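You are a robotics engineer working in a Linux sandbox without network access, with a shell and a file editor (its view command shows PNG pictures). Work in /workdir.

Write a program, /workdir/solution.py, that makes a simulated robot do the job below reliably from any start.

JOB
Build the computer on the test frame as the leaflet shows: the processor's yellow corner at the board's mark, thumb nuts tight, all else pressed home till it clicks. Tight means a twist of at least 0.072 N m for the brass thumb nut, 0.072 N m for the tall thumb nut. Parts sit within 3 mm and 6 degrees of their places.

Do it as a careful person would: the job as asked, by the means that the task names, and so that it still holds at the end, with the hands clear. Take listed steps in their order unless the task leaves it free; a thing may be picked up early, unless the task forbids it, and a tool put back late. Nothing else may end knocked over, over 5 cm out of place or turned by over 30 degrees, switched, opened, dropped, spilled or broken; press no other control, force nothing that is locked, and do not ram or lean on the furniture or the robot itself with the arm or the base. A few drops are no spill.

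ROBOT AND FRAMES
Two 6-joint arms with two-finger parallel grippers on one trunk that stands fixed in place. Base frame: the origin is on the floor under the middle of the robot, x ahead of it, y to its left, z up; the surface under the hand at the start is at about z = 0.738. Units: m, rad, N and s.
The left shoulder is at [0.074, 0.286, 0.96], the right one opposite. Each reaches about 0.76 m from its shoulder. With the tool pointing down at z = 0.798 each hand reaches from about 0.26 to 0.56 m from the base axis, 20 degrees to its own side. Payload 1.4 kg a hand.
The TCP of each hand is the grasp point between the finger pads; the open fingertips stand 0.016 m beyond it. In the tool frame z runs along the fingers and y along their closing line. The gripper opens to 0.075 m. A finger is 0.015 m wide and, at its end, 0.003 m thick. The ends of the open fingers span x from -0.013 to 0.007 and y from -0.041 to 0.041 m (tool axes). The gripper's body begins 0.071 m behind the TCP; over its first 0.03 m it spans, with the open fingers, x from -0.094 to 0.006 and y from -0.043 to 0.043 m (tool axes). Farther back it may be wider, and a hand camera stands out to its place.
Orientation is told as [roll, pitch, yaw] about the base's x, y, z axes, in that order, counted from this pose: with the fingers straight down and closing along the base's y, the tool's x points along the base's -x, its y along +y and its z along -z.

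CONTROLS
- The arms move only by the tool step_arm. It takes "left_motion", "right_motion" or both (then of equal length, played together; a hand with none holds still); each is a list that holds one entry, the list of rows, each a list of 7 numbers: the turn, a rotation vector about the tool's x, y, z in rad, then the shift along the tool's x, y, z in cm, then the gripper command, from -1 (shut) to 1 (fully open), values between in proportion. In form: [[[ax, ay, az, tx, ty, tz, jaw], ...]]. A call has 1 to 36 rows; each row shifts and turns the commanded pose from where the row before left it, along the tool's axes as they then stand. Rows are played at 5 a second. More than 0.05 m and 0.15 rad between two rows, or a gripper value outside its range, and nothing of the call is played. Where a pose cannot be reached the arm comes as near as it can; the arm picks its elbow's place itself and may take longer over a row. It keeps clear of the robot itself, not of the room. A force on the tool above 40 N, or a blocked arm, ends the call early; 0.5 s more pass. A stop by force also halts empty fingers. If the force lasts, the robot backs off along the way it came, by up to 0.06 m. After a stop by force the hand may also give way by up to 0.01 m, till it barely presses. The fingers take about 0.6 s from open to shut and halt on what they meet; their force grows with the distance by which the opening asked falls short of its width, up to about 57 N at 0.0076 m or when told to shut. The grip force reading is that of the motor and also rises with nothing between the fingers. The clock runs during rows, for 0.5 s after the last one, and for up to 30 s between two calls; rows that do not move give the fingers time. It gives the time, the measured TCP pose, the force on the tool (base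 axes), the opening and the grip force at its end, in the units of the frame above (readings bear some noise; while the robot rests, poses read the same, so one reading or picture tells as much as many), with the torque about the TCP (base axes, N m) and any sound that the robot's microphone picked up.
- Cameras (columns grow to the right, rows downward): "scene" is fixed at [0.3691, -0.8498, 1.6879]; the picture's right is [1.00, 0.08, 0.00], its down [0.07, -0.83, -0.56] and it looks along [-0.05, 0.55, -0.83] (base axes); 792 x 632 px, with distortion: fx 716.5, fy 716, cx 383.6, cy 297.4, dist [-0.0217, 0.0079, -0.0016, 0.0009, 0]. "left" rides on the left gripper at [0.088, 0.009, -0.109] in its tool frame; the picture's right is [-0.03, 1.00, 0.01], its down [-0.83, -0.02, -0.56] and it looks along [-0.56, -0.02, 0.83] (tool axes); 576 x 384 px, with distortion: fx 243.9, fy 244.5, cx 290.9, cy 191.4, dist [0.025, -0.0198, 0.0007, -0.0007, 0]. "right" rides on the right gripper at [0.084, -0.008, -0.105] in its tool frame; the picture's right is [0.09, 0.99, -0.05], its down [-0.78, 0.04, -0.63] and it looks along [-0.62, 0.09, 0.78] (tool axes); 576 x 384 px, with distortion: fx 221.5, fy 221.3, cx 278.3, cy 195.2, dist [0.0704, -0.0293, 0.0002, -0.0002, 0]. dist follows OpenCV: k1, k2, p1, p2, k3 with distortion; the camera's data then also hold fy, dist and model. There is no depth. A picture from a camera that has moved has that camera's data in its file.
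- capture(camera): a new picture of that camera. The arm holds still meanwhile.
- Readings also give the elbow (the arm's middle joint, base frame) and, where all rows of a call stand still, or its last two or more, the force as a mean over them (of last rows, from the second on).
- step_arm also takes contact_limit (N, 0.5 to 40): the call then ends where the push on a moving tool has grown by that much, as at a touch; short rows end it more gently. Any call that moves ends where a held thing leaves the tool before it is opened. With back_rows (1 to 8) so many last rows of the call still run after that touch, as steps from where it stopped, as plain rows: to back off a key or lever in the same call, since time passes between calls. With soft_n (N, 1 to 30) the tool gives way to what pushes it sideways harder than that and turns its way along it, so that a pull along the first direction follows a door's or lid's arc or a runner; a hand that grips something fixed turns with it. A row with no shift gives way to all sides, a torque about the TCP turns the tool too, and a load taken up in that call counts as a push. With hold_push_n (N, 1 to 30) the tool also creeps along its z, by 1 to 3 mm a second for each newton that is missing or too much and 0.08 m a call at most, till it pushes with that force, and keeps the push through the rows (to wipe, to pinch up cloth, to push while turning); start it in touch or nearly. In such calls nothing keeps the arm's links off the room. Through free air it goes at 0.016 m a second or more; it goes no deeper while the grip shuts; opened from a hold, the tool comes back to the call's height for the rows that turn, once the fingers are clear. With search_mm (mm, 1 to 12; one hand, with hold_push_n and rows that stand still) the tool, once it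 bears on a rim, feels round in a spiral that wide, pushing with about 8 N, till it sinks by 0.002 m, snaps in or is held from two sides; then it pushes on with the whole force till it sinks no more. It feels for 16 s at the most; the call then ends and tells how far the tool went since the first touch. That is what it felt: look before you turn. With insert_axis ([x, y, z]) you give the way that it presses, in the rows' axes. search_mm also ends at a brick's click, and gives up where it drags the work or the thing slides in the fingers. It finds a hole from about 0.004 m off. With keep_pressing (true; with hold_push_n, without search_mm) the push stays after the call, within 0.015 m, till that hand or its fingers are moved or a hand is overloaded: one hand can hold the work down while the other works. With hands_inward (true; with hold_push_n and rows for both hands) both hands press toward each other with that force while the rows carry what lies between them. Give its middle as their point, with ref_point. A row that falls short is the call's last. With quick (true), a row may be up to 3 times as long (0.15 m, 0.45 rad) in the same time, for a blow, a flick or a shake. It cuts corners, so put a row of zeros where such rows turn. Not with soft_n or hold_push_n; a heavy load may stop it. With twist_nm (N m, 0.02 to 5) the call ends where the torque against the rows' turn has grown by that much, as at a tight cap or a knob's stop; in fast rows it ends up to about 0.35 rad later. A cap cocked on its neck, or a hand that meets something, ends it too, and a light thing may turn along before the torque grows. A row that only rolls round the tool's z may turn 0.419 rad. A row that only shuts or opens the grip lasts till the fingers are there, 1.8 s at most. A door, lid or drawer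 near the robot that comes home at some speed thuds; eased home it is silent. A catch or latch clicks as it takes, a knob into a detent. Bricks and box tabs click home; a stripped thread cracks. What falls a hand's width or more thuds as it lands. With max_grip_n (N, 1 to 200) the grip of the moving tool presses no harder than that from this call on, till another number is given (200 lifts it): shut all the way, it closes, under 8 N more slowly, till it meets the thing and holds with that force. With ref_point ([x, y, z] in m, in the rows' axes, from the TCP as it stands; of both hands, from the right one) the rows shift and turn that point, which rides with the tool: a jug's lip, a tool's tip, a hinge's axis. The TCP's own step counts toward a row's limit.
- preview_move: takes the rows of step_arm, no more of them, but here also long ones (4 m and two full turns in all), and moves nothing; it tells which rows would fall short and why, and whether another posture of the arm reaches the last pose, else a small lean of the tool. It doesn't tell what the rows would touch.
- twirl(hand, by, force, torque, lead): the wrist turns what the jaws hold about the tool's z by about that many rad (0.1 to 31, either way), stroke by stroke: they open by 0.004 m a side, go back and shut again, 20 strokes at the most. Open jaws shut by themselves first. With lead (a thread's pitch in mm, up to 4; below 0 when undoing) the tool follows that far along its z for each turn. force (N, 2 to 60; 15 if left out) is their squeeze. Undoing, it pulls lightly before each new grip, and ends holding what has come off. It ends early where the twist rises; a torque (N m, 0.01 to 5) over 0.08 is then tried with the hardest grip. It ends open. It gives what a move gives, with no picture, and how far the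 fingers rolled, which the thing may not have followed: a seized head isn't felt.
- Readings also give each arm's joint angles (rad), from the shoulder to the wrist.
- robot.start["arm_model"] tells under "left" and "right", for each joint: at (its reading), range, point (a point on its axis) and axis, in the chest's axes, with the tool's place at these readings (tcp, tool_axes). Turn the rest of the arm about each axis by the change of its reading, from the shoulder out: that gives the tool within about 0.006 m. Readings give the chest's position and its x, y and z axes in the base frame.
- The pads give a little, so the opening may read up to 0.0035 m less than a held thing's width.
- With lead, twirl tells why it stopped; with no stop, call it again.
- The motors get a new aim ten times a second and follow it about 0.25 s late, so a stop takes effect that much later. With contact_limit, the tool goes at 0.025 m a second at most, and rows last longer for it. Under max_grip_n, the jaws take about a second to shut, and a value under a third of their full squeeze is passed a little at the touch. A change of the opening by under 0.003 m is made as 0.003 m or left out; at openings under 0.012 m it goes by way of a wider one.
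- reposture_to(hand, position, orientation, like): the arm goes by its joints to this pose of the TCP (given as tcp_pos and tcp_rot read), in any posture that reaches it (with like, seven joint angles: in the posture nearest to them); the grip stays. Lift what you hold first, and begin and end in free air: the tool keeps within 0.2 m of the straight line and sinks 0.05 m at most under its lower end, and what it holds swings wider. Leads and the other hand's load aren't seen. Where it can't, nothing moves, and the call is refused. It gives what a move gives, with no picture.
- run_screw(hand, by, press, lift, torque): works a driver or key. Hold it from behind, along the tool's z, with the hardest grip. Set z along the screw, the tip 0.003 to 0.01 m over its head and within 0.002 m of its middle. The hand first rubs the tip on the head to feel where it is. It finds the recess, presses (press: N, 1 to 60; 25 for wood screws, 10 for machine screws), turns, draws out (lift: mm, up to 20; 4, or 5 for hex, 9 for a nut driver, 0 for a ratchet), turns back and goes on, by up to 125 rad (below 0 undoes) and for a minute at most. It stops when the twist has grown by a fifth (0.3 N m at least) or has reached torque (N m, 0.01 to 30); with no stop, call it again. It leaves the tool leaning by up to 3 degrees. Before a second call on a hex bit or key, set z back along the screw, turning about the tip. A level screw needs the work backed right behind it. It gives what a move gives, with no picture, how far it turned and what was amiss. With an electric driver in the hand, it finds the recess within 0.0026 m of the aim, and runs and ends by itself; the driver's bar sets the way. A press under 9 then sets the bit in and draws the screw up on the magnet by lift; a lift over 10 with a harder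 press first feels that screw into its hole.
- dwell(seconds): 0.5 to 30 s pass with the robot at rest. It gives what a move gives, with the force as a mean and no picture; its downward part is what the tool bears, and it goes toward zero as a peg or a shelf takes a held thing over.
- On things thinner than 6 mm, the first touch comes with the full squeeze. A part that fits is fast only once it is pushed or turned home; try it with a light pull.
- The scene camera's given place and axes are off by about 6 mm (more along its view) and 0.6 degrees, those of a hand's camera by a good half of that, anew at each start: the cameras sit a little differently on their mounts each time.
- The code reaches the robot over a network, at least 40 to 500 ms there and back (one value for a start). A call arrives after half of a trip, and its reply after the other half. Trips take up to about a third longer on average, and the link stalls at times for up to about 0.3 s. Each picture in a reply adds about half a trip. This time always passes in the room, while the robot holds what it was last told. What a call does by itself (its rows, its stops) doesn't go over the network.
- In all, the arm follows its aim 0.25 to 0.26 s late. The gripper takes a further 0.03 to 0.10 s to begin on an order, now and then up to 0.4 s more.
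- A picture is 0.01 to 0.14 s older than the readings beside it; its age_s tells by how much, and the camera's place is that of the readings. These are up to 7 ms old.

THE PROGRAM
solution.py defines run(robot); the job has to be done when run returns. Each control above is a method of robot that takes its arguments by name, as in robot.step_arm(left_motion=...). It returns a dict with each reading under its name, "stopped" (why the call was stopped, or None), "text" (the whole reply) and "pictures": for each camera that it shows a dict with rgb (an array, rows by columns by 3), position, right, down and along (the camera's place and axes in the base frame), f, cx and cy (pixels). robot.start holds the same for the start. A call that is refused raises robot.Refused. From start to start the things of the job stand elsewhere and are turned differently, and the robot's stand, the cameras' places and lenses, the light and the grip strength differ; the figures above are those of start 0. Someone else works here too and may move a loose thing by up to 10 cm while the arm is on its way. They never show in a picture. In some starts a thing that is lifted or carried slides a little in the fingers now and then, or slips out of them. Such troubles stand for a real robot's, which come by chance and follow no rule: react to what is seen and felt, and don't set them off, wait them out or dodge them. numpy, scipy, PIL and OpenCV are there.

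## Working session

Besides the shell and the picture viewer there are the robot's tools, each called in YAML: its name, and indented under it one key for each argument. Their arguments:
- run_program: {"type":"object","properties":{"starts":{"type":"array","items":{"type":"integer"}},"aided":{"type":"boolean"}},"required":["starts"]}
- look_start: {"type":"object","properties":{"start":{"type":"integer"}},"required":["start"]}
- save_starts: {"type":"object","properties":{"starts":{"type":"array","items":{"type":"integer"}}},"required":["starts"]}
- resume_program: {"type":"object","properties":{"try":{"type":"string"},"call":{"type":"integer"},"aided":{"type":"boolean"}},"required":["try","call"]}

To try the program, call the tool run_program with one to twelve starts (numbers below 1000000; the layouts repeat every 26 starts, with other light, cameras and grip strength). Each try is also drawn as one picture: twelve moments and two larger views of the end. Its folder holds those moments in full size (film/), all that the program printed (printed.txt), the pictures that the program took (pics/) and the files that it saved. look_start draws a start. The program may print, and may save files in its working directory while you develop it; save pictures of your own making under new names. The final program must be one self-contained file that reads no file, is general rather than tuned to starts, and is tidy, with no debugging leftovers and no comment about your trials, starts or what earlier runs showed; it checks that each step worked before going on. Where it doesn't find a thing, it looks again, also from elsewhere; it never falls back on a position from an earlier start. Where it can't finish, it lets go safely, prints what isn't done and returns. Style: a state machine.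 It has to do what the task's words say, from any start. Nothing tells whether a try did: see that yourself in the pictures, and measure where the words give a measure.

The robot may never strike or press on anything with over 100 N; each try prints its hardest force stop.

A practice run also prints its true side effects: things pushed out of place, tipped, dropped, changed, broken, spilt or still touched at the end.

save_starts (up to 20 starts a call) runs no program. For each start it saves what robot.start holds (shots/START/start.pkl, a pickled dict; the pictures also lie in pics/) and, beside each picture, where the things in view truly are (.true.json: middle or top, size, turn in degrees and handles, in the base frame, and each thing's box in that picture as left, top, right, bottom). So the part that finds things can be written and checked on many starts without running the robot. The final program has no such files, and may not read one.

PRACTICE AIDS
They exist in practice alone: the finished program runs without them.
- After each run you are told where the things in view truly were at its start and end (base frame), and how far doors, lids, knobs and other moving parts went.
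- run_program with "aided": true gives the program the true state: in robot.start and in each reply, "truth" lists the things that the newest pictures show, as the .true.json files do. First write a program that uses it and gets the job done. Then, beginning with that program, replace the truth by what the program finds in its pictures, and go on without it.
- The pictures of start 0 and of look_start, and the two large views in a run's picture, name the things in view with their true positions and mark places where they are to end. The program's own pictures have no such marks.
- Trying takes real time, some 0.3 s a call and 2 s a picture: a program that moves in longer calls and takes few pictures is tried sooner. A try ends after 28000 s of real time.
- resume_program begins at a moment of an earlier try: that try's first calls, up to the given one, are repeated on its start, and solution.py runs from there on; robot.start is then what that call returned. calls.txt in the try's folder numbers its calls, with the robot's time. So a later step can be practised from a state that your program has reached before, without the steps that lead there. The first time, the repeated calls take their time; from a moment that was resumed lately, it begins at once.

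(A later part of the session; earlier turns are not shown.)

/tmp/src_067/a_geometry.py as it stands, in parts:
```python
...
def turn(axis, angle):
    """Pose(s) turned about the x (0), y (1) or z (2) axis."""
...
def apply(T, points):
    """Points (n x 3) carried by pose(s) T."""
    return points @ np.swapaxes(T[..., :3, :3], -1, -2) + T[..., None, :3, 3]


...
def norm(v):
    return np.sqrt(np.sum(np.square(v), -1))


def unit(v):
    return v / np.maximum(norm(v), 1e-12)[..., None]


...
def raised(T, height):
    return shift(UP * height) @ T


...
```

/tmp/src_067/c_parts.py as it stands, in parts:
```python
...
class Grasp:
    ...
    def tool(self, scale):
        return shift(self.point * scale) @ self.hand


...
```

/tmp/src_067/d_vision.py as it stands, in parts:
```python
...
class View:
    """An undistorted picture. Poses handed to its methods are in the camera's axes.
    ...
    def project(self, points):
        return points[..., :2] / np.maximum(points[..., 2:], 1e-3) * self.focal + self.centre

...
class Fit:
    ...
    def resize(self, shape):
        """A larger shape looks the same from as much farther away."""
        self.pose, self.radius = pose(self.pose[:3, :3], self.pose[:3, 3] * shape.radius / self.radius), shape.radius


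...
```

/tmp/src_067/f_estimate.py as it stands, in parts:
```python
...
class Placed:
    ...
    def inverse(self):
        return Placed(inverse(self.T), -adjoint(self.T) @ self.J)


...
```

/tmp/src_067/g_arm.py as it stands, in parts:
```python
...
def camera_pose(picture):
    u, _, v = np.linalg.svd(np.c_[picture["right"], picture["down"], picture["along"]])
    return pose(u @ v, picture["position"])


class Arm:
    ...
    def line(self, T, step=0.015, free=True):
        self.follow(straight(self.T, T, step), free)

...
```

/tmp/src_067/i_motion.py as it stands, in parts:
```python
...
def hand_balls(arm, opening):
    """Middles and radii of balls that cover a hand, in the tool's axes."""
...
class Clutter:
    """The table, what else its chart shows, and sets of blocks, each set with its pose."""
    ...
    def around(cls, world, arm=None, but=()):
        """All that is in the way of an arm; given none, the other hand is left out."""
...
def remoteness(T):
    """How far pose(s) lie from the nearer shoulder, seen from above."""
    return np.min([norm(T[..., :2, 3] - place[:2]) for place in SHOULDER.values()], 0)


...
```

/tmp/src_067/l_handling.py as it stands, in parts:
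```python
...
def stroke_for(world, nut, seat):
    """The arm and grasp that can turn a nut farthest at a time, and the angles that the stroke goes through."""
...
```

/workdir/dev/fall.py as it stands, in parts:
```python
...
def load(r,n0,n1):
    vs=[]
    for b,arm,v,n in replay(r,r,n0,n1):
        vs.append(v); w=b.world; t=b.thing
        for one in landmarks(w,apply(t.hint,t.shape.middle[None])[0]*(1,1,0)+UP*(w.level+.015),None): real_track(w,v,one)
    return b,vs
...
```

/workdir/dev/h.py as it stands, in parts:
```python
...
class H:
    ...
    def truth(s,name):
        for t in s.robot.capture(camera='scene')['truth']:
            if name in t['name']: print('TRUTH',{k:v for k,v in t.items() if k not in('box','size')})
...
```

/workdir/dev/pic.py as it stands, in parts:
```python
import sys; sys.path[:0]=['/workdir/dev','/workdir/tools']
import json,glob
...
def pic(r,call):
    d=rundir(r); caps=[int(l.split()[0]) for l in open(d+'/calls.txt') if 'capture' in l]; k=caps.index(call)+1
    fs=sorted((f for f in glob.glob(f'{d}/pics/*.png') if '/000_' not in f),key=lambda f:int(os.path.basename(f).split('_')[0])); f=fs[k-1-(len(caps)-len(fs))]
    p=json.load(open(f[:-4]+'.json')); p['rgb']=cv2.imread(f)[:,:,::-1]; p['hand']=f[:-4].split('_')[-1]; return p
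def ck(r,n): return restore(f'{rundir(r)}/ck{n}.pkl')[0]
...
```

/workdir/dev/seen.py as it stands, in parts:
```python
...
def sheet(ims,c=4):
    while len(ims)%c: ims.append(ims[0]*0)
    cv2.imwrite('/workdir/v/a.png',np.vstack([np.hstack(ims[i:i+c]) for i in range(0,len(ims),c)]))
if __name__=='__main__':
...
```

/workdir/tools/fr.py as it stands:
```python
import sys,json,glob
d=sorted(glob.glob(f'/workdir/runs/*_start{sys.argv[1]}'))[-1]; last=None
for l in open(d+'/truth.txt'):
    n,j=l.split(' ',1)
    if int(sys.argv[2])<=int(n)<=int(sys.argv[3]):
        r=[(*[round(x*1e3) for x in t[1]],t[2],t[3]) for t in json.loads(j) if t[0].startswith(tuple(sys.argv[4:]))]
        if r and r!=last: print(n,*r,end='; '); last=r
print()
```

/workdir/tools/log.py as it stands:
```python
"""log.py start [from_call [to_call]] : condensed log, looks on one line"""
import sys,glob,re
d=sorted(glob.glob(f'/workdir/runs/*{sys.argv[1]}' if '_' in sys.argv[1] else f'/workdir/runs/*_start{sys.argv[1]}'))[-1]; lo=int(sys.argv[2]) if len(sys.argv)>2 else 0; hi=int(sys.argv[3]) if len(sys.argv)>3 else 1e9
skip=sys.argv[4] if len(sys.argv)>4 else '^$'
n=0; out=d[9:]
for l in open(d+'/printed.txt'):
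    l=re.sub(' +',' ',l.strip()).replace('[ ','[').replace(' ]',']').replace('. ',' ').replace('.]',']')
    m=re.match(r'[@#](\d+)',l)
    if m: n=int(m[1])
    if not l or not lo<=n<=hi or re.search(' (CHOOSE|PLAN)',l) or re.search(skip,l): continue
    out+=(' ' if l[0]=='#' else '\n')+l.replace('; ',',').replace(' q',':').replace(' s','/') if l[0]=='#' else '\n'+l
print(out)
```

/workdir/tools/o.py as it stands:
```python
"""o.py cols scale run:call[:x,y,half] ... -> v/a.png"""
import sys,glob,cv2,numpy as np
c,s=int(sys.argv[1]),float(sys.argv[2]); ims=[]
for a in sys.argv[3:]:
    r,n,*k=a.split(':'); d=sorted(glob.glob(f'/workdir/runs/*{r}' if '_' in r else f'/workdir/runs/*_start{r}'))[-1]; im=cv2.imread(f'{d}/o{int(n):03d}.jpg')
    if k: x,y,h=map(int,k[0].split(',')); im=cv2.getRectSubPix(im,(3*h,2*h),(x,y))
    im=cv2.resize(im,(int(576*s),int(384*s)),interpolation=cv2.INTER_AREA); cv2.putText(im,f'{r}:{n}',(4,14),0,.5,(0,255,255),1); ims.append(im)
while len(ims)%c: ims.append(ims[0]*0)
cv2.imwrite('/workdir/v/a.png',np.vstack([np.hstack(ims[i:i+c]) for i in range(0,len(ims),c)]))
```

```bash
cd /workdir && python tools/log.py 462 1005 1340 "guess|found|held" | cut -c1-200; python tools/fr.py 462 1005 1340 proc
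```

```text
runs/069_start462
@1016 t1728 real2431 CHECK brass thumb nut #1017 l mainb NO:23/4291,test -,brass:65/4
sits [5.3 -4.1 0.3 0.1 -0.1 -1.4]
@1017 t1728 real2437 TAKE processor 5.4 R0[0,0,1]_L20[0,0,1]= #1021 r heat:70/39,mainb NO:14/2,slott:61/6,proce:79/1 #1025 r proce:77/1 #1027 r proce:76/1 #1033 r proce:74/1 #1035 r proce:73/2
@1035 t1758 real2454 SET_DOWN processor #1037 r mainb NO:17/185,heat -,proce:59/921 #1046 r proce NO:21/169
set_down: the processor did not stay where it was set down
@1046 t1778 real2492 RECOVER processor #1051 r mainb NO:18/1046 #1053 r mainb NO:19/1493 #1057 l mainb NO:23/1172
@1057 t1810 real2507 FIND mainboard
@1061 t1819 real2512 FIND processor #1067 l proce:48/12 #1069 l proce NO:30/191 #1071 l proce NO:26/110
@1071 t1849 real2538 TAKE processor 26.5 R-135[0,0,0]=L40[0,0,1]=~7 #1074 r mainb NO:14/255,slott:51/3,heat:56/14,proce:41/253 #1077 r proce NO:12/44 #1082 r proce NO:18/66
take: the jaws stopped at 0.0 mm on the processor
@1091 t1889 real2584 RECOVER processor #1096 r mainb:72/2755
@1096 t1898 real2594 SEARCH processor
@1111 t1948 real2654 TAKE processor 1.8 L20[0,0,1]= #1113 l mainb:70/1019,heat:70/3,proce:65/2 #1116 l proce:69/6 #1121 l proce:66/16
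take: the jaws stopped at 0.0 mm on the processor
@1129 t1991 real2687 RECOVER processor #1134 l mainb:69/1008
@1134 t1999 real2691 SEARCH processor
@1143 t2027 real2718 TAKE processor 2.2 L30[0,0,1]= #1146 l mainb NO:21/17,heat:66/1,proce:67/1 #1151 l proce:68/2 #1156 l proce:66/11
take: the jaws stopped at 0.0 mm on the processor
@1164 t2072 real2750 RECOVER processor #1169 l mainb:69/927
@1169 t2080 real2754 SEARCH processor
@1179 t2106 real2782 TAKE processor 2.6 L20[-8,0,1]= #1182 l mainb NO:24/29,heat:68/2,proce:66/1 #1185 l proce:66/11 #1190 l proce:66/21
take: the jaws stopped at 0.0 mm on the processor
@1198 t2149 real2814 RECOVER processor #1203 l mainb:69/895
@1203 t2157 real2818 SEARCH processor
@1212 t2183 real2844 TAKE processor 2.7 R40[0,0,1]= #1214 r mainb:68/677,heat:51/12,proce:66/1 #1219 r proce:63/2 #1224 r proce:65/2 #1232 r proce:68/15 #1234 r proce:56/512
@1234 t2218 real2863 INSERT processor #1236 r mainb NO:14/14,test -,proce NO:22/137
insert: the mainboard does not show where it was
@1236 t2222 real2869 RECOVER processor
witness 3.4 #1242 l proce - #1243 r proce:57/9 #1246 l mainb:71/760
@1246 t2245 real2891 HAND_OVER processor #1249 r proce:52/1
witness 1.8 #1251 l proce:62/1 #1252 r proce:53/1 #1254 l proce:58/2 #1256 l proce:42/2 #1259 l proce:44/35 #1262 l proce:53/8 #1267 l proce:57/2 #1268 r proce:70/1
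@1268 t2282 real2918 HAND_OVER processor #1271 l proce:59/3
witness 2.2 #1273 r proce:78/1 #1274 l proce:54/2 #1276 r proce:64/2 #1278 r proce:61/2 #1283 r proce:60/0 #1288 r proce:60/1 #1295 r proce:61/0 #1296 l proce:53/1
@1296 t2319 real2943 INSERT processor #1299 r mainb NO:24/447,test:48/36,proce:57/10 #1304 r mainb NO:28/411,test:46/24,proce:53/233 #1307 r mainb NO:19/248,test:68/28,proce:64/335
peck 0.0 0.0 [-261.1 -113.1 -9.6 -5.3 -5.7 22.5] #1314 r mainb NO:23/228,test -,proce NO:29/188
insert: the mainboard does not show where it was
@1314 t2351 real3011 RECOVER processor
witness 3.4 #1319 l proce:54/40 #1320 r proce NO:33/24 #1324 l mainb:69/1482
@1324 t2378 real3043 HAND_OVER processor #1327 r proce:52/16
witness 1.7 #1329 l proce NO:34/6 #1330 r proce:55/29
hand_over: the processor does not sit in the fingers as it should
@1330 t2398 real3062 RECOVER processor
witness 0.9 #1335 l proce:78/35 #1336 r proce:73/2 #1339 l mainb:69/781
END @1339 t2415 real3073
1017 (433, -152, 753, 75.0, 0); 1033 (432, -151, 753, 75.0, 0); 1035 (431, -152, 782, 75.0, 0); 1037 (398, -6, 771, -60.0, 29); 1046 (387, -16, 749, -36.0, 22); 1074 (387, -16, 749, -36.0, 20); 1082 (387, -16, 742, -34.0, 0); 1134 (382, -11, 742, -34.0, 0); 1203 (381, -10, 742, -35.0, 0); 1232 (383, -11, 742, -35.0, 0); 1234 (385, -9, 770, -35.0, 20); 1236 (523, 76, 782, -34.0, 31); 1242 (521, 75, 809, -34.0, 30); 1246 (163, -483, 978, -146.0, 33); 1249 (437, 94, 878, -98.0, 68); 1271 (438, 93, 888, -100.0, 68); 1299 (513, 57, 773, -35.0, 1); 1304 (523, 58, 773, -33.0, 4); 1307 (523, 58, 774, -34.0, 12); 1314 (540, 60, 774, -30.0, 3); 1319 (532, 55, 795, -30.0, 1); 1324 (157, -480, 983, -143.0, 61); 1327 (428, -91, 896, -172.0, 123); 1335 (423, -129, 887, -172.0, 123); 1339 (158, -476, 986, -143.0, 61); 
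```

```bash
cd /workdir && python tools/log.py 462 769 1016 | cut -c1-900; python tools/fr.py 462 722 1020 test; for s in 444 445 451 454 456 460 461 464 467; do echo $s $(python tools/fr.py $s 0 3000 test | python -c "
import sys,re
R=[(int(n),int(x),int(y),float(a)) for n,x,y,a in re.findall(r'(\d+) \((-?\d+), (-?\d+), \d+, (-?[\d.]+)',sys.stdin.read())]
print([b for a,b in zip(R,R[1:]) if abs(a[1]-b[1])+abs(a[2]-b[2])>3 or abs((a[3]-b[3]+180)%360-180)>2], R[0])") $(grep "SLIDE mainb\|SLIDE test" runs/069_start$s/printed.txt | cut -d' ' -f1); done; grep -h "stroke" runs/069*/printed.txt | awk '{print $3"/"$4}' | sort | uniq -c | tr -s ' \n' ' '; echo; grep -h "twist" runs/069*/printed.txt | awk '{print $2"/"$3}' | tr '\n' ' '
```

```text
runs/069_start462 #769 r brass:74/1
held [-0.2 -0.1 0.7] c442
@769 t1353 real1882 INSERT brass thumb nut #771 r mainb:74/10,test:71/6,brass:65/5 #773 r mainb:71/2,test:72/7,brass:64/4 #776 r mainb:67/5,test:72/10,brass:64/2
peck 0.0 0.0 [2.7 8.5 1.6 -0.7 0.1 9.2] #779 r mainb:71/5,test:72/2,brass:65/5
peck 0.0 0.0 [2.9 0.1 -4.8 -0.1 1.6 9.2]
witness 3.7 #783 l mainb:61/1,test:64/7,brass:65/3 #784 r mainb:66/2,test:69/6,brass:66/5
peck 0.0 0.0 [-1 14.3 0.8 -1.1 0.2 8] #787 l mainb:61/0,test:68/10,brass:62/3 #788 r mainb:67/2,test:71/6,brass:66/6
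peck 0.0 0.0 [-0.5 6.8 -3.5 0.2 0.6 8.9] #791 l mainb:61/0,test:67/8,brass:60/4 #792 r mainb:67/12,test:72/6,brass:67/5
peck 0.0 0.0 [-7 8.5 3.5 -1.1 -0.5 8.9] #795 l mainb:61/0,test:67/6,brass:62/4 #796 r mainb:68/4,test:73/3,brass:67/6
peck 0.0 0.0 [-3.8 8.8 -1.4 0.4 0.8 8.7] #801 l mainb:61/0,test:68/7,brass:65/1 #802 r mainb:65/2,test:68/3,brass:64/2
peck 0.0 0.6 [-13.7 2.4 -2.3 0.1 0.1 7.9] #805 l mainb:61/0,test:69/7,brass:60/1 #806 r mainb:64/6,test:70/2,brass:66/1
peck -0.6 -1.0 [-3.4 15.5 2.7 0.2 0.1 7.8] #810 l mainb:62/0,test:71/10,brass:64/2 #811 r mainb:61/3,test:71/4,brass:62/1
peck 1.0 0.7 [-14.9 4.7 -1.1 -0.6 0.1 2.5]
@814 t1411 real1970 CHECK brass thumb nut #815 r mainb:72/11,test:66/2,brass:73/1
sits [-1 5.2 7 -0.2 0.4 2.4]
@815 t1411 real1971 TIGHTEN brass thumb nut
stroke left 40.0 70.0 #818 l mainb:76/4,test:84/11,brass:77/1 #823 l mainb:73/4,test:83/9 #825 l mainb:72/21,test - #831 l mainb NO:25/3038,test - #850 l mainb NO:26/2750,test - #868 l mainb NO:24/2738,test - #887 l mainb NO:27/2536,test - #906 l mainb NO:24/3957,test - #925 l mainb NO:25/2613,test - #944 l mainb NO:25/3615,test - #963 l mainb NO:25/2924,test - #982 l mainb NO:25/4177,test -
twist 7.2 0.208
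@1016 t1728 real2431 CHECK brass thumb nut
722 (506, 65, 757, -53.0, 0); 810 (506, 64, 757, -53.0, 0); 831 (500, 39, 757, -37.0, 0); 850 (500, 38, 757, -38.0, 0); 963 (500, 38, 757, -37.0, 0); 982 (499, 35, 757, -36.0, 0); 
444 [(717, 518, 51, -112.0)] (1, 520, 21, -130.0) @697
445 [] (1, 502, 43, 158.0)
451 [(742, 529, -26, 176.0), (974, 531, -20, 178.0)] (1, 560, -34, 162.0) @722
454 [(693, 530, -3, -89.0), (885, 529, -1, -89.0), (2033, 522, -16, -79.0)] (1, 558, -25, -71.0) @676 @2008
456 [(579, 511, 106, -73.0)] (1, 530, 86, -75.0) @559
460 [(605, 466, 144, -76.0), (616, 461, 147, -73.0), (679, 448, 144, -64.0)] (1, 480, 141, -83.0)
461 [(802, 505, 20, -101.0), (860, 502, 19, -102.0), (913, 498, 17, -105.0), (928, 494, 16, -107.0), (943, 491, 14, -108.0), (1615, 480, 12, -114.0), (2302, 492, 46, -103.0)] (1, 517, 52, -84.0) @777 @2279
464 [(438, 547, 127, -92.0), (680, 519, 160, -110.0), (1770, 558, 118, -114.0), (1786, 542, 97, -112.0)] (1, 553, 124, -90.0) @656 @1749 @1770
467 [(562, 557, 269, 0.0), (782, 559, 268, 1.0)] (1, 565, 275, 7.0)
 8 0.0/200.0 13 10.0/200.0 1 20.0/120.0 1 20.0/130.0 2 20.0/160.0 1 20.0/180.0 1 20.0/190.0 5 20.0/200.0 1 25.0/140.0 3 30.0/100.0 8 30.0/120.0 11 30.0/130.0 1 30.0/140.0 2 30.0/90.0 7 35.0/100.0 3 35.0/110.0 1 35.0/60.0 5 40.0/100.0 2 40.0/110.0 3 40.0/70.0 3 40.0/90.0 
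7.2/0.256 7.2/0.225 7.7/0.285 0.3/0.024 7.0/0.267 7.7/0.222 7.7/0.247 7.2/0.211 7.2/0.256 5.5/0.241 7.8/0.207 7.2/0.185 7.8/0.133 7.7/0.206 7.8/0.087 8.6/0.111 7.8/0.111 7.2/0.212 7.6/0.152 7.8/0.183 6.0/0.136 7.6/0.170 7.8/0.241 7.2/0.153 7.5/0.132 6.4/0.153 6.2/0.236 7.8/0.224 7.0/0.153 7.2/0.215 7.6/0.195 7.7/0.165 7.5/0.147 7.2/0.050 7.8/0.218 7.6/0.262 7.2/0.232 7.2/0.282 7.2/0.214 7.0/0.345 7.2/0.287 7.2/0.219 7.2/0.200 7.4/0.166 7.6/0.161 0.6/0.009 7.2/0.011 8.1/0.178 2.2/0.014 2.5/0.032 2.5/0.039 3.6/0.009 4.3/0.021 4.7/0.004 4.7/0.016 7.6/0.078 8.3/0.125 7.6/0.138 7.2/0.253 7.4/0.250 7.4/0.256 7.2/0.208 7.2/0.234 7.2/0.238 7.7/0.157 7.7/0.139 7.2/0.227 7.2/0.210 7.2/0.174 7.2/0.146 6.4/0.127 6.7/0.184 7.2/0.222 7.7/0.183 7.2/0.244 7.2/0.228 
```

```bash
cd /workdir && sed -n '1,135p' src/k_finding.py; sed -n '1,110p' src/h_world.py
```

```text
# ---------------------------------------------------------------------------------------------
# Finding the parts and the free table
# ---------------------------------------------------------------------------------------------

class Sighting:
    """A place in a view that looks like a part of some kind, lying in the pose `rest`. Where the part is expected,
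    a good outline counts even if the colours do not show."""

    def __init__(self, world, view, kind, rest, wobble, expected=False):
        self.view, self.rest, self.wobble = view, rest, wobble
        shape, others, eye = kind.shape.scaled(world.size), world.bodies(view), inverse(view.arm.camera().T)
        self.place, step = apply(rest, shape.middle[None])[0], shape.radius / MM / 8 + 1
        self.extent = np.cov(apply(rest, shape.corners).T)
        doubt = play(rest, shift(self.place), (2 + wobble, 2 + wobble, 6), (step, step, 4))
        pixels = step * MM * view.focal[0] / norm((eye @ rest)[:3, 3])
        self.fit = Fit(view, shape, eye @ rest, doubt, others, [reach for reach in (20, 10, 5) if reach < 2.5 * pixels] + [3, 2])
        self.colour = colour_match(view, shape, self.fit.pose, others) if self.fit.quality > 0.3 else 0
        self.colour = max(self.colour, 0.4) if expected and self.fit.quality > 0.5 else self.colour
        self.aside = norm(np.cross(apply(self.fit.pose, shape.middle[None]), unit(apply(eye, self.place[None]))))[0]
        self.score = self.fit.quality * self.colour * min(self.fit.length / 50, 1) ** 0.5


def spot(world, view, things, strayed):
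    """The likeliest sightings of parts of one kind. One that has strayed may lie on another face, or off its holder."""
    kind, open_pixels = things[0].kind, view.uncovered(world.bodies(view, world.of_kind(TRAY, CARRIER)))
    ground = view.wooden(view.features) | (open_pixels > view.uncovered(world.bodies(view)))
    for perch, count in ({kind.perch: kind.usual_rests} | ({0.0: len(kind.rests)} if strayed else {})).items():
        level = world.level + perch * world.size
        poses = likely_poses(view, view.arm.camera().T, kind, world.size, range(count), level, open_pixels, ground)
        for rest in itertools.islice(poses, (len(things) + 1) * count):
            yield Sighting(world, view, kind, rest, kind.wobble)


def strongest_groups(world, sightings):
    """Yields the sightings that agree on a pose, the best first, and their weight: the likeliest pose of each place."""
    places, extents = np.array([s.place for s in sightings]), np.array([s.extent.ravel() for s in sightings])
    doubts = np.array([np.trace(world.belief.covariance(world.seen_from(s.view, world.belief.certain(s.rest)).J)[3:, 3:])
                       for s in sightings])
    votes = np.array([sighting.score ** 2 for sighting in sightings])
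    while votes.any():
        together = norm(places[:, None] - places) < 0.008 + 2 * np.sqrt(doubts[:, None] + doubts)
        alike = together & (norm(extents[:, None] - extents) < 0.5 * norm(extents)) & (abs(places[:, None, 2] - places[:, 2]) < 0.003)
        weights = np.sqrt(alike @ votes) * (votes > 0)
        yield sorted(itertools.compress(sightings, alike[weights.argmax()] * votes), key=lambda one: -one.score), weights.max()
        votes[together[weights.argmax()]] = 0


def adopt(world, thing, group):
    """Take a group of sightings for a thing. Yields views with fits that agree on the thing's axes."""
    thing.attach(world.table, world.table.placed() @ (inverse(world.table.T) @ group[0].rest))
    tilt = thing.wobble = group[0].wobble
    thing.pose.loosen(thing.play(shift(thing.middle), (tilt, tilt, 20), (60, 60, 0.4 + tilt / 5)))
    thing.evidence[:] = 0
    labels = (thing.lookalikes[:, None] @ thing.kind.turns).reshape(-1, 4, 4)
    for sighting in group:
        view, angles = sighting.view, norm(to_twist(inverse(thing.T) @ sighting.rest @ labels)[:, :3])
        fit = Fit(view, thing.shape, sighting.fit.pose @ labels[angles.argmin()], thing.play(shift(thing.middle), 2, 4),
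                  world.bodies(view, [thing]))
        if angles.min() < 0.4 and fit.quality > 0.35:
            yield view, thing, fit


def confirm(world, thing, views):
    """Settle which way round a newly found thing lies. Returns views with fits that bear it out; none if most deny it."""
    for settled in (False, True):
        seen, denials = [], 0
        for view in views:
            doubt, others = thing.play(shift(thing.middle), 1.5, 3), world.bodies(view, [thing])
            fit = Fit(view, thing.shape, inverse(view.arm.camera().T) @ thing.T, doubt, others)
            if fit.length > 15 and fit.quality > 0.4:
                seen.append((view, thing, fit if settled else world.tell_apart(view, thing, fit, doubt, others)))
            denials += fit.length > 40 and fit.quality < 0.25
    return seen if len(seen) > denials else []


def sightings_of(world, views, things, strayed=False):
    return [sighting for view in views for sighting in spot(world, view, things, strayed) if sighting.score > 0.1]


def whereabouts(world, views, kind):
    """Roughly where pictures most surely show a part of some kind. None if they show none."""
    group, weight = next(strongest_groups(world, sightings_of(world, views, world.of_kind(kind))), ([], 0))
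    return group[0].place if weight > 0.2 else None


def discover(world, views, wanted, strayed=False, near=None):
    """Look in pictures for those of some things that are missing. If they have strayed, they may be off their holders."""
    claims = {}
    for kind in dict.fromkeys(thing.kind for thing in wanted if not thing.parent):
        missing = [thing for thing in wanted if thing.kind is kind and not thing.parent]
        sightings = sightings_of(world, views, missing, strayed and kind.perch > 0)
        sightings = [one for one in sightings if near is None or norm(one.place - near) < 0.13]
        claims |= {thing: group for thing, (group, weight) in zip(missing, strongest_groups(world, sightings)) if weight > 0.2}
    establish(world, views, claims)


def establish(world, views, claims):
    """Give things the poses of their groups of sightings, where the views bear that out. Learn the arms' errors on the way."""
    def measure():
        for view, thing, fit in fits:
            seen = world.seen_from(view, thing.placed())
            fit.resize(thing.shape)
            J, miss, information = world.reading(seen, fit)
            yield J, miss, blunted(information, play(seen.T, np.eye(4), 0.2, 1))

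    fits = [fit for thing, group in claims.items() for fit in adopt(world, thing, group)]
    world.belief.adjust(measure)
    fits = []
    for thing in claims:
        thing.weight = norm([one.score for one in claims[thing]])  #DBG
        confirmed = confirm(world, thing, views)
        fits += confirmed
        thing.parent = thing.parent if confirmed else None
    world.belief.P = world.belief.adjust(measure)
    for thing in claims:
        if thing.kind is PROCESSOR and thing.parent and thing.T[2, 3] > world.level + 0.006 and thing.wobble < 1:
            world.of_kind(CARRIER)[0].attach(world.table, thing.placed() @ world.sized((0, 0, -11.2)))
    lodge(world, world.of_kind(TRAY)[0])


def slot_in(tray, module):
    """Each long slot of the stand takes just one module. One in the outer slot tells which way round the stand is."""
    along, across = module.pose.T[:2, 3]
    module.pose.T = shift((-along, 0, 0)) @ module.pose.T
    module.evidence *= abs(along) < 0.006
    if sum(rider.kind is MEMORY and abs(rider.pose.T[1, 3] - across) < 0.015 for rider in tray.riders()) > 1:
        module.lose()
    elif abs(across) > 0.031:
        tray.relabel(tray.lookalikes[int(across < 0)])
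        tray.evidence[1] = -300


def lodge(world, tray):


# ---------------------------------------------------------------------------------------------
# What is known of the things on the table, kept up to date from the hands' pictures
# ---------------------------------------------------------------------------------------------

class Thing:
    """A part whose pose is kept against its parent: the table, an arm or another thing. No parent: not found."""

    def __init__(self, world, kind):
        self.world, self.kind = world, kind
        self.parent, self.grasp, self.hint, self.home, self.seated = None, None, None, None, False
        self.pose = UnknownPose(world.belief, np.eye(4), 0.0)
        self.evidence, self.looks, self.failures = np.zeros(len(kind.lookalikes)), 0, collections.Counter()
        self.wobble = kind.wobble

    def support(self):
        if self.parent is None:
            raise Setback(f"the {self.kind.name} has been lost from sight")
        return self.parent

    def placed(self):
        return self.support().placed() @ self.pose.placed()

    @property
    def T(self):
        return self.support().T @ self.pose.T

    @property
    def found(self):
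        return self.parent.found if isinstance(self.parent, Thing) else self.parent is not None

    @property
    def shape(self):
        return self.kind.shape.scaled(self.world.size)

    @property
    def middle(self):
        return apply(self.T, self.shape.middle[None])[0]

    @property
    def lookalikes(self):
        return pose(self.kind.lookalikes[:, :3, :3], self.kind.lookalikes[:, :3, 3] * self.world.size)

    @property
    def certainty(self):
        """How strong the evidence is that the part lies this way round."""
        return -self.evidence[1:].max(initial=-np.inf)

    def chain(self):
        """The things that carry this one, the lowest first, and then this one."""
        return [*(self.parent.chain() if isinstance(self.parent, Thing) else ()), self]

    def riders(self):
        return [thing for thing in self.world.things if thing.parent is self]

    def attach(self, parent, placed=None, covariance=0.0, seated=False):
        self.pose.assign(parent.placed().inverse() @ (placed or self.placed()), covariance)
        self.parent, self.seated = parent, seated

    def lose(self):
        """Forget the pose, but for a hint of where to look."""
        for rider in self.riders() if self.kind is TRAY else ():
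            rider.lose()
        self.hint, self.parent = self.T if self.found else self.hint, None

    def last_place(self):
        """The place on the table under the hint."""
        return np.r_[apply(self.hint, self.shape.middle[None])[0, :2], self.world.level + 0.015]

    def relabel(self, turned):
        """Give the part other axes of its own, without moving it."""
        self.pose.assign(self.pose.placed() @ turned, 0.0)
        for rider in self.riders():
            rider.pose.assign(self.world.belief.certain(inverse(turned)) @ rider.pose.placed(), 0.0)

    def play(self, axes, degrees, millimetres):
        return play(self.T, axes, degrees, millimetres)

    def doubt(self, share):
        """Allow that the part has used some share of its freedom."""
        self.pose.loosen(share * self.freedom())
        self.looks = 0

    def freedom(self):
        """How the part may have moved unnoticed: sliding between the fingers, or on what it lies on."""
        if isinstance(self.parent, Arm):
            give = 0.4 if self.kind is MEMORY else 1.5
            return self.play(self.parent.T @ shift((0, 0, 0.01)), (give, 8, give), (3, 0.4, 3))
        if self.seated:
            return self.play(shift(self.middle), 0.01, (0.15, 0.15, 0.01))
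        tilt = 1.5 if isinstance(self.parent, Thing) else self.wobble
        return self.play(shift(self.middle), (tilt, tilt, 5), (4, 4, min(tilt, 1)))


def range_doubt(T, middle):
    """Covariance of what a camera tells poorly of a small, far thing at a pose: its distance and its slant."""
    ray = middle - inverse(T)[:3, 3]
    along, A = np.outer(unit(ray), unit(ray)), adjoint(shift(middle)) * (ray @ ray)
    return A @ np.block([[0.8 ** 2 * (np.eye(3) - along), 0 * along], [0 * along, 0.06 ** 2 * along]]) @ A.T


class World:
    def __init__(self, robot, kinds):
        self.belief = Belief()
        trunk = UnknownPose(self.belief, shift((0, 0, 0.9)), spread((0.7, 1, 0), 0))
        self.arms = [Arm(robot, hand, self.belief, trunk) for hand in SHOULDER]
        self.scale = Unknown(self.belief, [0.97], 0.04)
        self.table = UnknownPose(self.belief, shift((0, 0, 0.74)), spread(0, (0, 0, 8)))
        self.things = [Thing(self, kind) for kind in kinds]
```

```bash
cd /workdir && cat dev/pic.py; cat > dev/cam.py <<'E'
import sys; sys.path[:0]=['/workdir/dev']
from pic import *
C=[]
for d in glob.glob('/workdir/runs/069_*'):
    r=d.split('start')[1]; L=[l.split() for l in open(d+'/calls.txt')]
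    for a,b in zip(L,L[1:]):
        if a[3]==b[3]=='capture' and int(a[0])>5:
            js=[json.load(open(glob.glob(f'{d}/pics/{int(n[0]):03d}_*t.json')[0])) for n in (a,b)]
            A,B=[camera_pose(j) for j in js]; p=(inverse(A)@B)[:3,3]
            if p[2]>0.03 and abs(p[0]/p[2])<.9 and -.6<p[1]/p[2]<.3 and abs(p[0]/p[2])>.3: C.append((norm(p),r,int(a[0]),inverse(A)@B))
C.sort(key=lambda c:c[0]); ims=[]; used=[]
for d,r,n,T in C:
    v=unit(inverse(T)[:3,3])
    if any(norm(v-u)<.35 for u in used): continue
    used.append(v); view=View(pic(r,n),1,None); S=4
    im=cv2.resize((255*(view.rgb[:,:,::-1].clip(0,255)/255)**.55).astype(np.uint8),None,fx=S,fy=S,interpolation=cv2.INTER_CUBIC)
    pts=np.array(list(itertools.product((-21,21),(-21,21),(-23,0))))*MM; px=(view.project(apply(T,pts))+.5)*S
    for i in range(8):
        for k in (1,2,4):
            if i&k==0: cv2.line(im,tuple(px[i].astype(int)),tuple(px[i|k].astype(int)),{1:(255,0,0),2:(0,255,0),4:(0,0,255)}[k],1)
    h=int(np.ptp(px,axis=0).max()*1.7); im=cv2.resize(cv2.getRectSubPix(im,(h,h),tuple(px.mean(0))),(300,300)); cv2.putText(im,f'{r}:{n} {d*1e3:.0f}',(4,14),0,.5,(0,255,255),1); ims.append(im)
    if len(ims)==8: break
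while len(ims)%4: ims.append(ims[0]*0)
cv2.imwrite('/workdir/v/a.png',np.vstack([np.hstack(ims[i:i+4]) for i in range(0,len(ims),4)]))
E
rm v/a.png; python dev/cam.py
```

```text
import sys; sys.path[:0]=['/workdir/dev','/workdir/tools']
import json,glob
import run as R
from run import *
def rundir(r): return sorted(glob.glob(f'/workdir/runs/*{r}' if '_' in str(r) else f'/workdir/runs/*_start{r}'))[-1]
def pic(r,call):
    d=rundir(r); caps=[int(l.split()[0]) for l in open(d+'/calls.txt') if 'capture' in l]; k=caps.index(call)+1
    fs=sorted((f for f in glob.glob(f'{d}/pics/*.png') if '/000_' not in f),key=lambda f:int(os.path.basename(f).split('_')[0])); f=fs[k-1-(len(caps)-len(fs))]
    p=json.load(open(f[:-4]+'.json')); p['rgb']=cv2.imread(f)[:,:,::-1]; p['hand']=f[:-4].split('_')[-1]; return p
def ck(r,n): return restore(f'{rundir(r)}/ck{n}.pkl')[0]
def opening(r,call,hand):
    o=None
    for l in open(rundir(r)+'/moves.txt'):
        w=l.split()
        if int(w[0])<call and w[1]==hand[0]: o=float(w[w.index('op')+1])*MM
    return oTraceback (most recent call last):
  File "/workdir/dev/cam.py", line 8, in <module>
    js=[json.load(open(glob.glob(f'{d}/pics/{int(n[0]):03d}_*t.json')[0])) for n in (a,b)]
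                       ~~~~~~~~~~~~~~~~~~~~~~~~~~~~~~~~~~~~~~~~~~~~~~^^^
IndexError: list index out of range
```

View /workdir/v/a.png

```text
The path /workdir/v/a.png does not exist. Please provide a valid path.
```

```bash
cd /workdir && python - <<'E'
s=open('dev/cam.py').read()
s=s.replace("""    for a,b in zip(L,L[1:]):""","""    caps=[l[0] for l in L if l[3]=='capture']; fs=sorted((f for f in glob.glob(f'{d}/pics/*.png') if '/000_' not in f),key=lambda f:int(os.path.basename(f).split('_')[0])); F=dict(zip(caps[::-1],fs[::-1]))
    for a,b in zip(L,L[1:]):""").replace("""glob.glob(f'{d}/pics/{int(n[0]):03d}_*t.json')[0]""","F[n[0]][:-4]+'.json'").replace("int(a[0])>5:","int(a[0])>5 and a[0] in F:")
open('dev/cam.py','w').write(s)
E
python dev/cam.py
```

```text
(no output)
```

View /workdir/v/a.png

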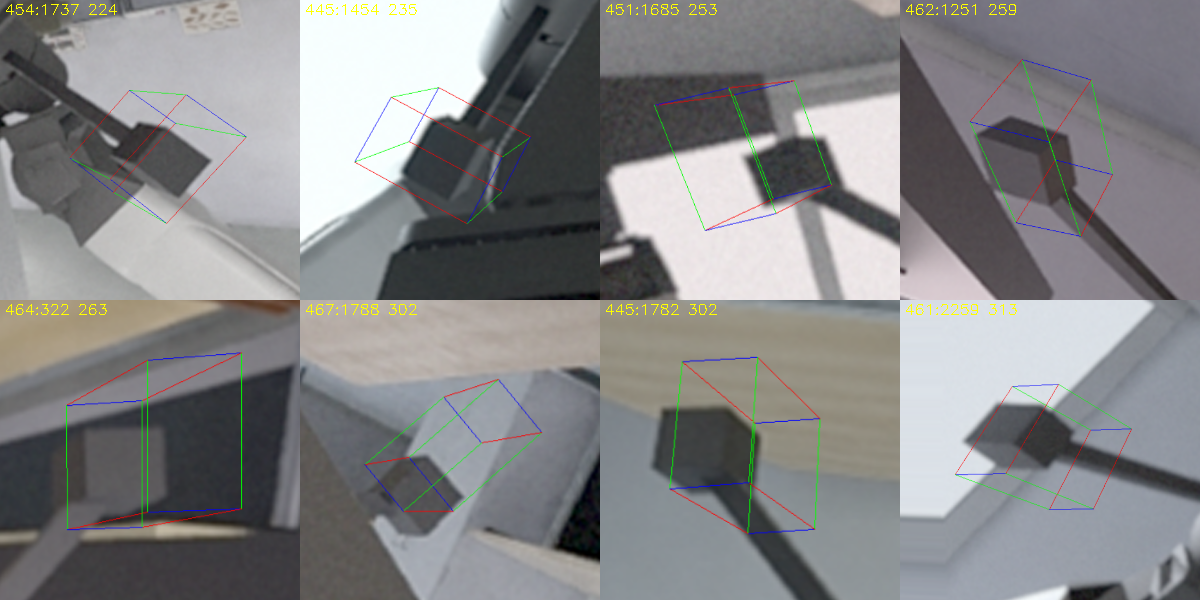

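```bash
cd /workdir && cat > dev/strokes.py <<'E'
import sys; sys.path[:0]=['/workdir/dev']
from pic import *
import re
rows=[]
for d in sorted(glob.glob('/workdir/runs/%s_*'%sys.argv[1])):
    r=d.split('/')[-1]; L=[l.split() for l in open(d+'/printed.txt') if l.startswith('@')]
    F={int(l.split()[0]):[(*t[1][:2],t[2]) for t in json.loads(l.split(' ',1)[1]) if t[0]=='mainboard'] for l in open(d+'/truth.txt')}
    for a,b_ in zip(L,L[1:]):
        if a[3]!='TIGHTEN': continue
        n,m=int(a[0][1:]),int(b_[0][1:]); b=ck(r,n); w=b.world; s=stroke_for(w,b.thing,b.seat)
        f=[v[0] for k,v in F.items() if n<=k<=m+8 and v]; mv=np.array(f[-1])-f[0]
        if not s: print(r,n,'none'); continue
        arm,g,an=s; H=raised(b.seat.T,0)@turn(2,np.linspace(an[0],an[-1],100))@g.tool(w.size); B=hand_balls(arm,.021); c=Clutter.around(w,but=[b.thing])
        rows.append((c.gap(H,B[-3:],.06).min()*1e3,c.gap(H,B[80:-3],.06).min()*1e3,c.gap(H,B[:80],.06).min()*1e3,g.lean/DEG,np.ptp(an)/DEG,norm(mv[:2])*1e3,(mv[2]+180)%360-180,int(r[-3:]),n,remoteness(b.seat.T)*1e3))
print('cam body fing lean span moved turned start call remote')
for r in sorted(rows):
    if r[0]<35 or r[5]>2.5: print(*['%.0f'%x for x in r],end=' | ')
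E
python dev/strokes.py 069; sed -n '108,184p' src/c_parts.py
```

```text
cam body fing lean span moved turned start call remote
6 31 4 40 100 5 -2 461 842 577 | 9 45 0 40 70 5 2 451 814 611 | 9 45 0 40 70 0 0 451 975 608 | 10 44 1 40 100 42 26 475 532 571 | 10 28 -1 40 70 31 17 462 815 598 | 14 27 4 40 110 1 1 444 801 570 | 14 30 3 40 90 0 0 454 886 582 | 14 27 4 40 110 1 -1 444 777 570 | 14 30 2 40 90 2 0 454 755 582 | 15 50 1 35 100 2 1 467 651 566 | 15 50 1 35 100 0 0 467 783 569 | 18 34 3 40 100 0 0 454 642 575 | 18 34 3 40 100 1 -1 454 522 574 | 19 33 4 35 100 13 -7 461 873 565 | 23 30 1 35 100 2 0 451 559 574 | 23 46 3 40 100 6 -3 446 552 574 | 23 31 1 35 60 2 1 456 611 591 | 24 31 1 35 110 0 0 467 563 557 | 24 30 2 35 110 28 20 460 580 557 | 25 49 0 35 100 0 -1 475 679 577 | 25 49 1 35 100 1 0 445 650 573 | 29 31 2 35 110 1 0 445 465 556 | 33 34 6 30 120 0 -1 460 716 535 | 33 35 5 30 120 3 0 464 741 537 | 35 34 4 30 100 9 -6 467 435 557 | 36 34 5 30 120 3 2 464 507 535 | 60 51 1 30 130 6 -4 461 1501 523 | 60 51 0 30 100 3 0 454 1187 540 | 60 57 3 25 140 5 -3 462 359 522 | 60 60 2 10 200 6 -3 464 332 474 | 60 60 3 20 190 4 -2 461 448 492 | 
def carrier_solids():
    """Round, so as to cover the square carrier however it is turned under the processor."""
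    return [rod(0, 0, 38, (0, 2.6), "black"), rod(0, 0, 18, (2.6, 11.1), "black")]


def shoulder_bar_solids():
    return [box((0, 155), about(80 * k, 40), (790, 850), "finger") for k in range(-5, 6)]


def finger_solids(opening):
    rings = [(14, -4.4, 6.6, 0, 2.5), (0, -16, 7.3, -0.1, 4.6), (-14, -28, 7.3, 0.6, 7.2), (-43, -70, 6.6, 4, 20)]
    solids = []
    for side in (-1, 1):
        corners = [[(x, side * (opening / MM / 2 + y), z) for x, y in ((x0, y0), (x1, y0), (x1, y1), (x0, y1))]
                   for z, x0, x1, y0, y1 in rings]
        solids += [Solid(a, b, "finger") for a, b in zip(corners, corners[1:])]
    return solids


def palm_solids(opening):
    """Roughly, what else of a hand may hide things."""
    half = opening / MM / 2
    roots = [box((-90, 8), (side * (half - 1), side * (half + 28)), (-75, -39), "finger") for side in (-1, 1)]
    return roots + [box((-98, 8), 46, (-210, -58), "finger")]


class Grasp:
    """The jaws close on a point of the part. bite is where that point lies in the tool's axes: toward the corner
    of the fingertips that is lowest as the part is taken. lying: by how many quarter turns it is tipped over then."""

    def __init__(self, point, closing, width, depth, lean, cost, lying):
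        self.point, self.width, self.lean, self.cost = np.array(point) * MM, width * MM, lean, cost
        tipping = lean - lying * np.copysign(np.pi / 2, lean)
        self.bite = np.array([np.clip(2.7 * tipping, -1, 1) * (depth - 3) / 2 * (depth >= TIP) - 0.5, 0, depth]) * MM
        self.hand = closing @ turn(1, np.pi - lean) @ shift(-self.bite)

    def tool(self, scale):
        return shift(self.point * scale) @ self.hand


def pinch(points, closings, width, depth, leans=range(-60, 61, 10), cost=0.0, lying=0):
    """Grasps from either side. A lean above zero lowers the camera; the first point is the best."""
    return [Grasp(point, closing @ side, width, depth, lean * DEG, cost + norm(np.subtract(point, points[0])) / 25, lying)
            for point in points for closing in closings for side in yaws(2) for lean in leans]


UPRIGHT, OVERTURNED = np.eye(4), turn(0, np.pi)
ON_X_FACES = [turn(1, -np.pi / 2), turn(1, np.pi / 2)]
ON_Y_FACES = [turn(0, -np.pi / 2), turn(0, np.pi / 2)]
ALONG_X, ALONG_Y, ALONG_Z = [turn(2, np.pi / 2)], [np.eye(4)], [turn(0, np.pi / 2)]
ACROSS_Z = [turn(2, np.pi / 2) @ turn(0, np.pi / 2)]
DEEP, MIDWAY, TIP, VERY_TIP, END = 4, 10, 12, 14, 16
ALL_ROUND, FINE, FROM_BELOW = range(-140, 141, 10), range(-55, 56, 5), (-165, -150, -135, -120, 120, 135, 150, 165, 180)


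class Kind:
    """A sort of part.

    turns: in how many ways round it fits its seat. lookalikes: turns about its middle that hardly change its
    outline. rests: how it is laid out; tumbles: how else it may lie after a fall; stable: the numbers of those
    of both in which it may be set down. perch: how high its holder keeps it (mm); wobble: how far it may tilt
    as it lies (degrees). squeeze: grip force (N). mouth: how far above its seat it meets its guides (mm).
    handed: whether it is thin and may pass from hand to hand. weight: in N, where it makes an arm sag.
    """

    def __init__(self, name, solids, grasps=(), turns=1, lookalikes=(), rests=(UPRIGHT,), tumbles=(), stable=(0,),
                 perch=0.0, wobble=0.5, squeeze=30, mouth=0.0, clicks=True, handed=False, weight=0.0):
        self.name, self.shape, self.grasps, self.stable = name, Shape(solids), list(grasps), stable
        self.turns, self.rests, self.usual_rests = yaws(turns), np.array([*rests, *tumbles]), len(rests)
        self.lookalikes = shift(self.shape.middle) @ np.array([UPRIGHT, *lookalikes]) @ shift(-self.shape.middle)
        self.perch, self.wobble, self.squeeze, self.mouth = perch * MM, wobble, squeeze, mouth * MM
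        self.clicks, self.handed, self.weight = clicks, handed, weight
        self.presses = pinch([(0, 0, self.shape.high[2] / MM)], yaws(24)[:12], 0, END, range(-30, 61, 10), 3 * handed)
        self.presses += [grasp for grasp in self.grasps if handed and norm(grasp.point[:2]) < 0.01]
```

```bash
cd /workdir && awk '($1>=824 && $1<=838)' runs/069_start462/moves.txt | sed 's/| bias[^|]*//' | cut -c1-120; python tools/log.py 460 580 680 | cut -c1-400; python tools/fr.py 460 570 690 test; awk '($1>=596 && $1<=630)' runs/069_start460/moves.txt | sed 's/| bias[^|]*//' | cut -c1-120; rm v/a.png; python tools/o.py 3 0.9 462:823 462:825 462:831 460:583 460:605 460:616
```

```text
824 l q -517 1085 -536 -1129 417 595 | lag 9 20 -20 3 -13 -2 | op 21.1 F -3.4 1.5 4.0
826 l q -516 1084 -529 -1133 427 592 | lag 4 0 -10 10 0 2 | op 21.1 F -3.4 1.7 0.7
827 l q -518 1084 -529 -1136 427 593 | lag 5 0 -10 13 0 1 | op 10.3 F 4.8 -3.6 0.9
828 l q -332 1058 -466 -1204 -438 -553 | lag 7 27 -29 29 -15 -5 | op 10.3 F -8.3 1.6 -0.2
829 l q -333 1057 -468 -1204 -437 -552 | lag 8 27 -28 29 -16 -6 | op 21.3 F 0.3 -0.9 0.0
830 l q -521 1081 -513 -1143 420 593 | lag 0 24 -42 36 1 18 | op 21.3 F -11.1 6.5 1.1
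832 l q -521 1082 -520 -1136 419 599 | lag 0 23 -34 29 -3 12 | op 21.3 F -3.3 1.5 -0.6
833 l q -522 1084 -526 -1135 420 597 | lag 1 21 -30 29 -2 8 | op 21.3 F -6.4 4.6 0.8
834 l q -521 1083 -526 -1129 429 597 | lag 1 22 -30 23 -12 7 | op 10.9 F -3.0 2.6 1.6
835 l q -338 1063 -480 -1182 -440 -560 | lag 12 22 -21 11 -15 1 | op 10.9 F -12.4 3.1 0.4
836 l q -340 1062 -480 -1189 -435 -561 | lag 14 23 -21 18 -20 2 | op 20.8 F 0.7 -0.3 -0.8
837 l q -521 1077 -513 -1147 424 593 | lag 1 28 -44 44 -4 17 | op 20.8 F -2.6 2.6 1.2
838 l q -521 1083 -529 -1128 427 600 | lag 0 22 -28 24 -6 11 | op 10.3 F -7.9 4.4 0.3
runs/069_start460 #580 l mainb:75/2,test -,brass:67/2
sits [49.8 -1 -1.1 0 0.1 3.1]
@580 t1078 real1471 TIGHTEN brass thumb nut
stroke left 35.0 110.0 #582 l mainb:75/1,test -,brass:73/4 #585 l mainb:72/3,test - #590 l mainb:72/3,test - #596 l mainb:73/2,test - #605 l mainb:72/4487,test:68/3 #616 l mainb:72/613,test - #627 l mainb:70/1,test - #637 l mainb:70/2,test - #648 l mainb:72/5,test - #658 l mainb:69/83,test - #668 l mainb:70/2,test - #679 l mainb:68/5621,test -
571 (477, 143, 750, -83.0, 0); 605 (466, 144, 750, -76.0, 0); 616 (461, 147, 750, -73.0, 0); 648 (461, 148, 750, -73.0, 0); 658 (460, 149, 750, -72.0, 0); 679 (448, 144, 750, -64.0, 0); 
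597 l q -521 1113 -618 -775 526 1028 | lag -6 23 -27 27 10 10 | op 11.8 F -2.2 2.1 0.7
598 l q -297 1108 -602 -796 -531 -927 | lag 5 25 -24 25 -6 -13 | op 11.8 F -12.9 2.5 1.5
599 l q -296 1107 -600 -797 -532 -932 | lag 4 26 -26 26 -4 -8 | op 21.8 F -2.6 0.6 0.4
600 l q -516 1115 -621 -758 551 1026 | lag -12 21 -24 10 -15 11 | op 21.8 F -9.7 7.7 0.2
601 l q -516 1113 -618 -745 560 1026 | lag -12 24 -27 -3 -24 12 | op 11.8 F 0.1 1.4 1.5
602 l q -290 1096 -594 -766 -506 -937 | lag -2 37 -32 -5 -31 -4 | op 11.5 F -1.9 1.0 2.1
603 l q -290 1103 -607 -776 -527 -941 | lag -3 29 -18 5 -10 1 | op 21.8 F -3.8 1.2 1.3
604 l q -513 1106 -600 -780 550 1028 | lag -14 31 -44 32 -13 11 | op 21.8 F -9.3 7.2 0.8
606 l q -511 1126 -649 -688 561 1152 | lag -1 29 -36 29 7 11 | op 21.8 F -6.7 5.4 -1.1
607 l q -512 1126 -649 -688 561 1154 | lag 0 31 -36 28 1 10 | op 21.8 F -5.1 3.4 1.4
608 l q -511 1133 -663 -681 557 1159 | lag -1 24 -21 21 4 5 | op 11.8 F -4.3 4.1 0.2
609 l q -286 1023 -432 -931 -484 -809 | lag 5 29 -20 15 -15 -13 | op 11.8 F -10.2 1.4 1.3
610 l q -285 1033 -440 -927 -491 -813 | lag 4 19 -12 12 -8 -8 | op 21.8 F -5.3 1.7 0.7
611 l q -513 1134 -658 -678 560 1152 | lag -5 26 -28 20 8 12 | op 21.8 F -10.8 8.9 1.1
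612 l q -515 1137 -665 -680 565 1161 | lag -3 22 -21 22 3 3 | op 11.2 F -0.9 -0.3 2.0
613 l q -283 1031 -442 -922 -491 -824 | lag 2 20 -10 5 -8 2 | op 11.2 F -10.7 2.2 1.5
614 l q -283 1031 -440 -927 -495 -823 | lag 3 21 -11 10 -3 2 | op 22.1 F -3.2 0.7 0.2
615 l q -510 1138 -665 -675 565 1152 | lag -8 21 -21 16 4 13 | op 22.1 F -8.6 8.4 0.5
617 l q -499 1136 -667 -656 569 1206 | lag 6 -13 -25 31 11 14 | op 22.1 F -1.8 2.0 -1.7
618 l q -496 1131 -665 -648 571 1210 | lag 3 -8 -20 26 10 12 | op 22.1 F 9.1 -6.1 -1.7
619 l q -496 1132 -667 -649 571 1214 | lag 3 -9 -18 27 9 9 | op 11.8 F 1.6 0.4 0.5
620 l q -275 990 -367 -985 -470 -763 | lag 5 24 -9 7 -10 -6 | op 11.8 F -11.5 2.8 2.6
621 l q -274 990 -367 -985 -474 -763 | lag 4 24 -9 7 -5 -6 | op 21.8 F -7.3 1.0 2.0
622 l q -501 1129 -649 -660 575 1211 | lag -7 33 -44 37 6 11 | op 21.8 F 0.9 0.4 -0.1
623 l q -503 1130 -651 -665 572 1211 | lag -5 32 -42 42 9 11 | op 11.2 F -5.7 4.7 0.7
624 l q -275 989 -356 -995 -466 -759 | lag 5 26 -21 18 -13 -11 | op 11.2 F -10.6 2.2 1.7
625 l q -274 992 -361 -992 -471 -761 | lag 4 22 -17 15 -8 -9 | op 22.1 F -6.9 0.6 0.6
626 l q -503 1134 -661 -647 576 1215 | lag -5 27 -31 23 4 7 | op 22.1 F -3.8 3.1 -1.5
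628 l q -500 1135 -665 -651 574 1213 | lag 3 20 -27 9 -9 -5 | op 22.1 F -5.7 3.8 0.1
629 l q -498 1136 -669 -647 569 1213 | lag 1 19 -23 6 -5 -5 | op 11.8 F -5.4 2.5 0.9
630 l q -272 984 -350 -998 -471 -763 | lag 4 29 -24 18 -9 -8 | op 11.8 F -8.2 2.0 0.7[ WARN:0@0.033] global loadsave.cpp:275 findDecoder imread_('/workdir/runs/069_start460/o583.jpg'): can't open/read file: check file path/integrity
Traceback (most recent call last):
  File "/workdir/tools/o.py", line 7, in <module>
    im=cv2.resize(im,(int(576*s),int(384*s)),interpolation=cv2.INTER_AREA); cv2.putText(im,f'{r}:{n}',(4,14),0,.5,(0,255,255),1); ims.append(im)
cv2.error: OpenCV(4.12.0) /io/opencv/modules/imgproc/src/resize.cpp:4208: error: (-215:Assertion failed) !ssize.empty() in function 'resize'
```

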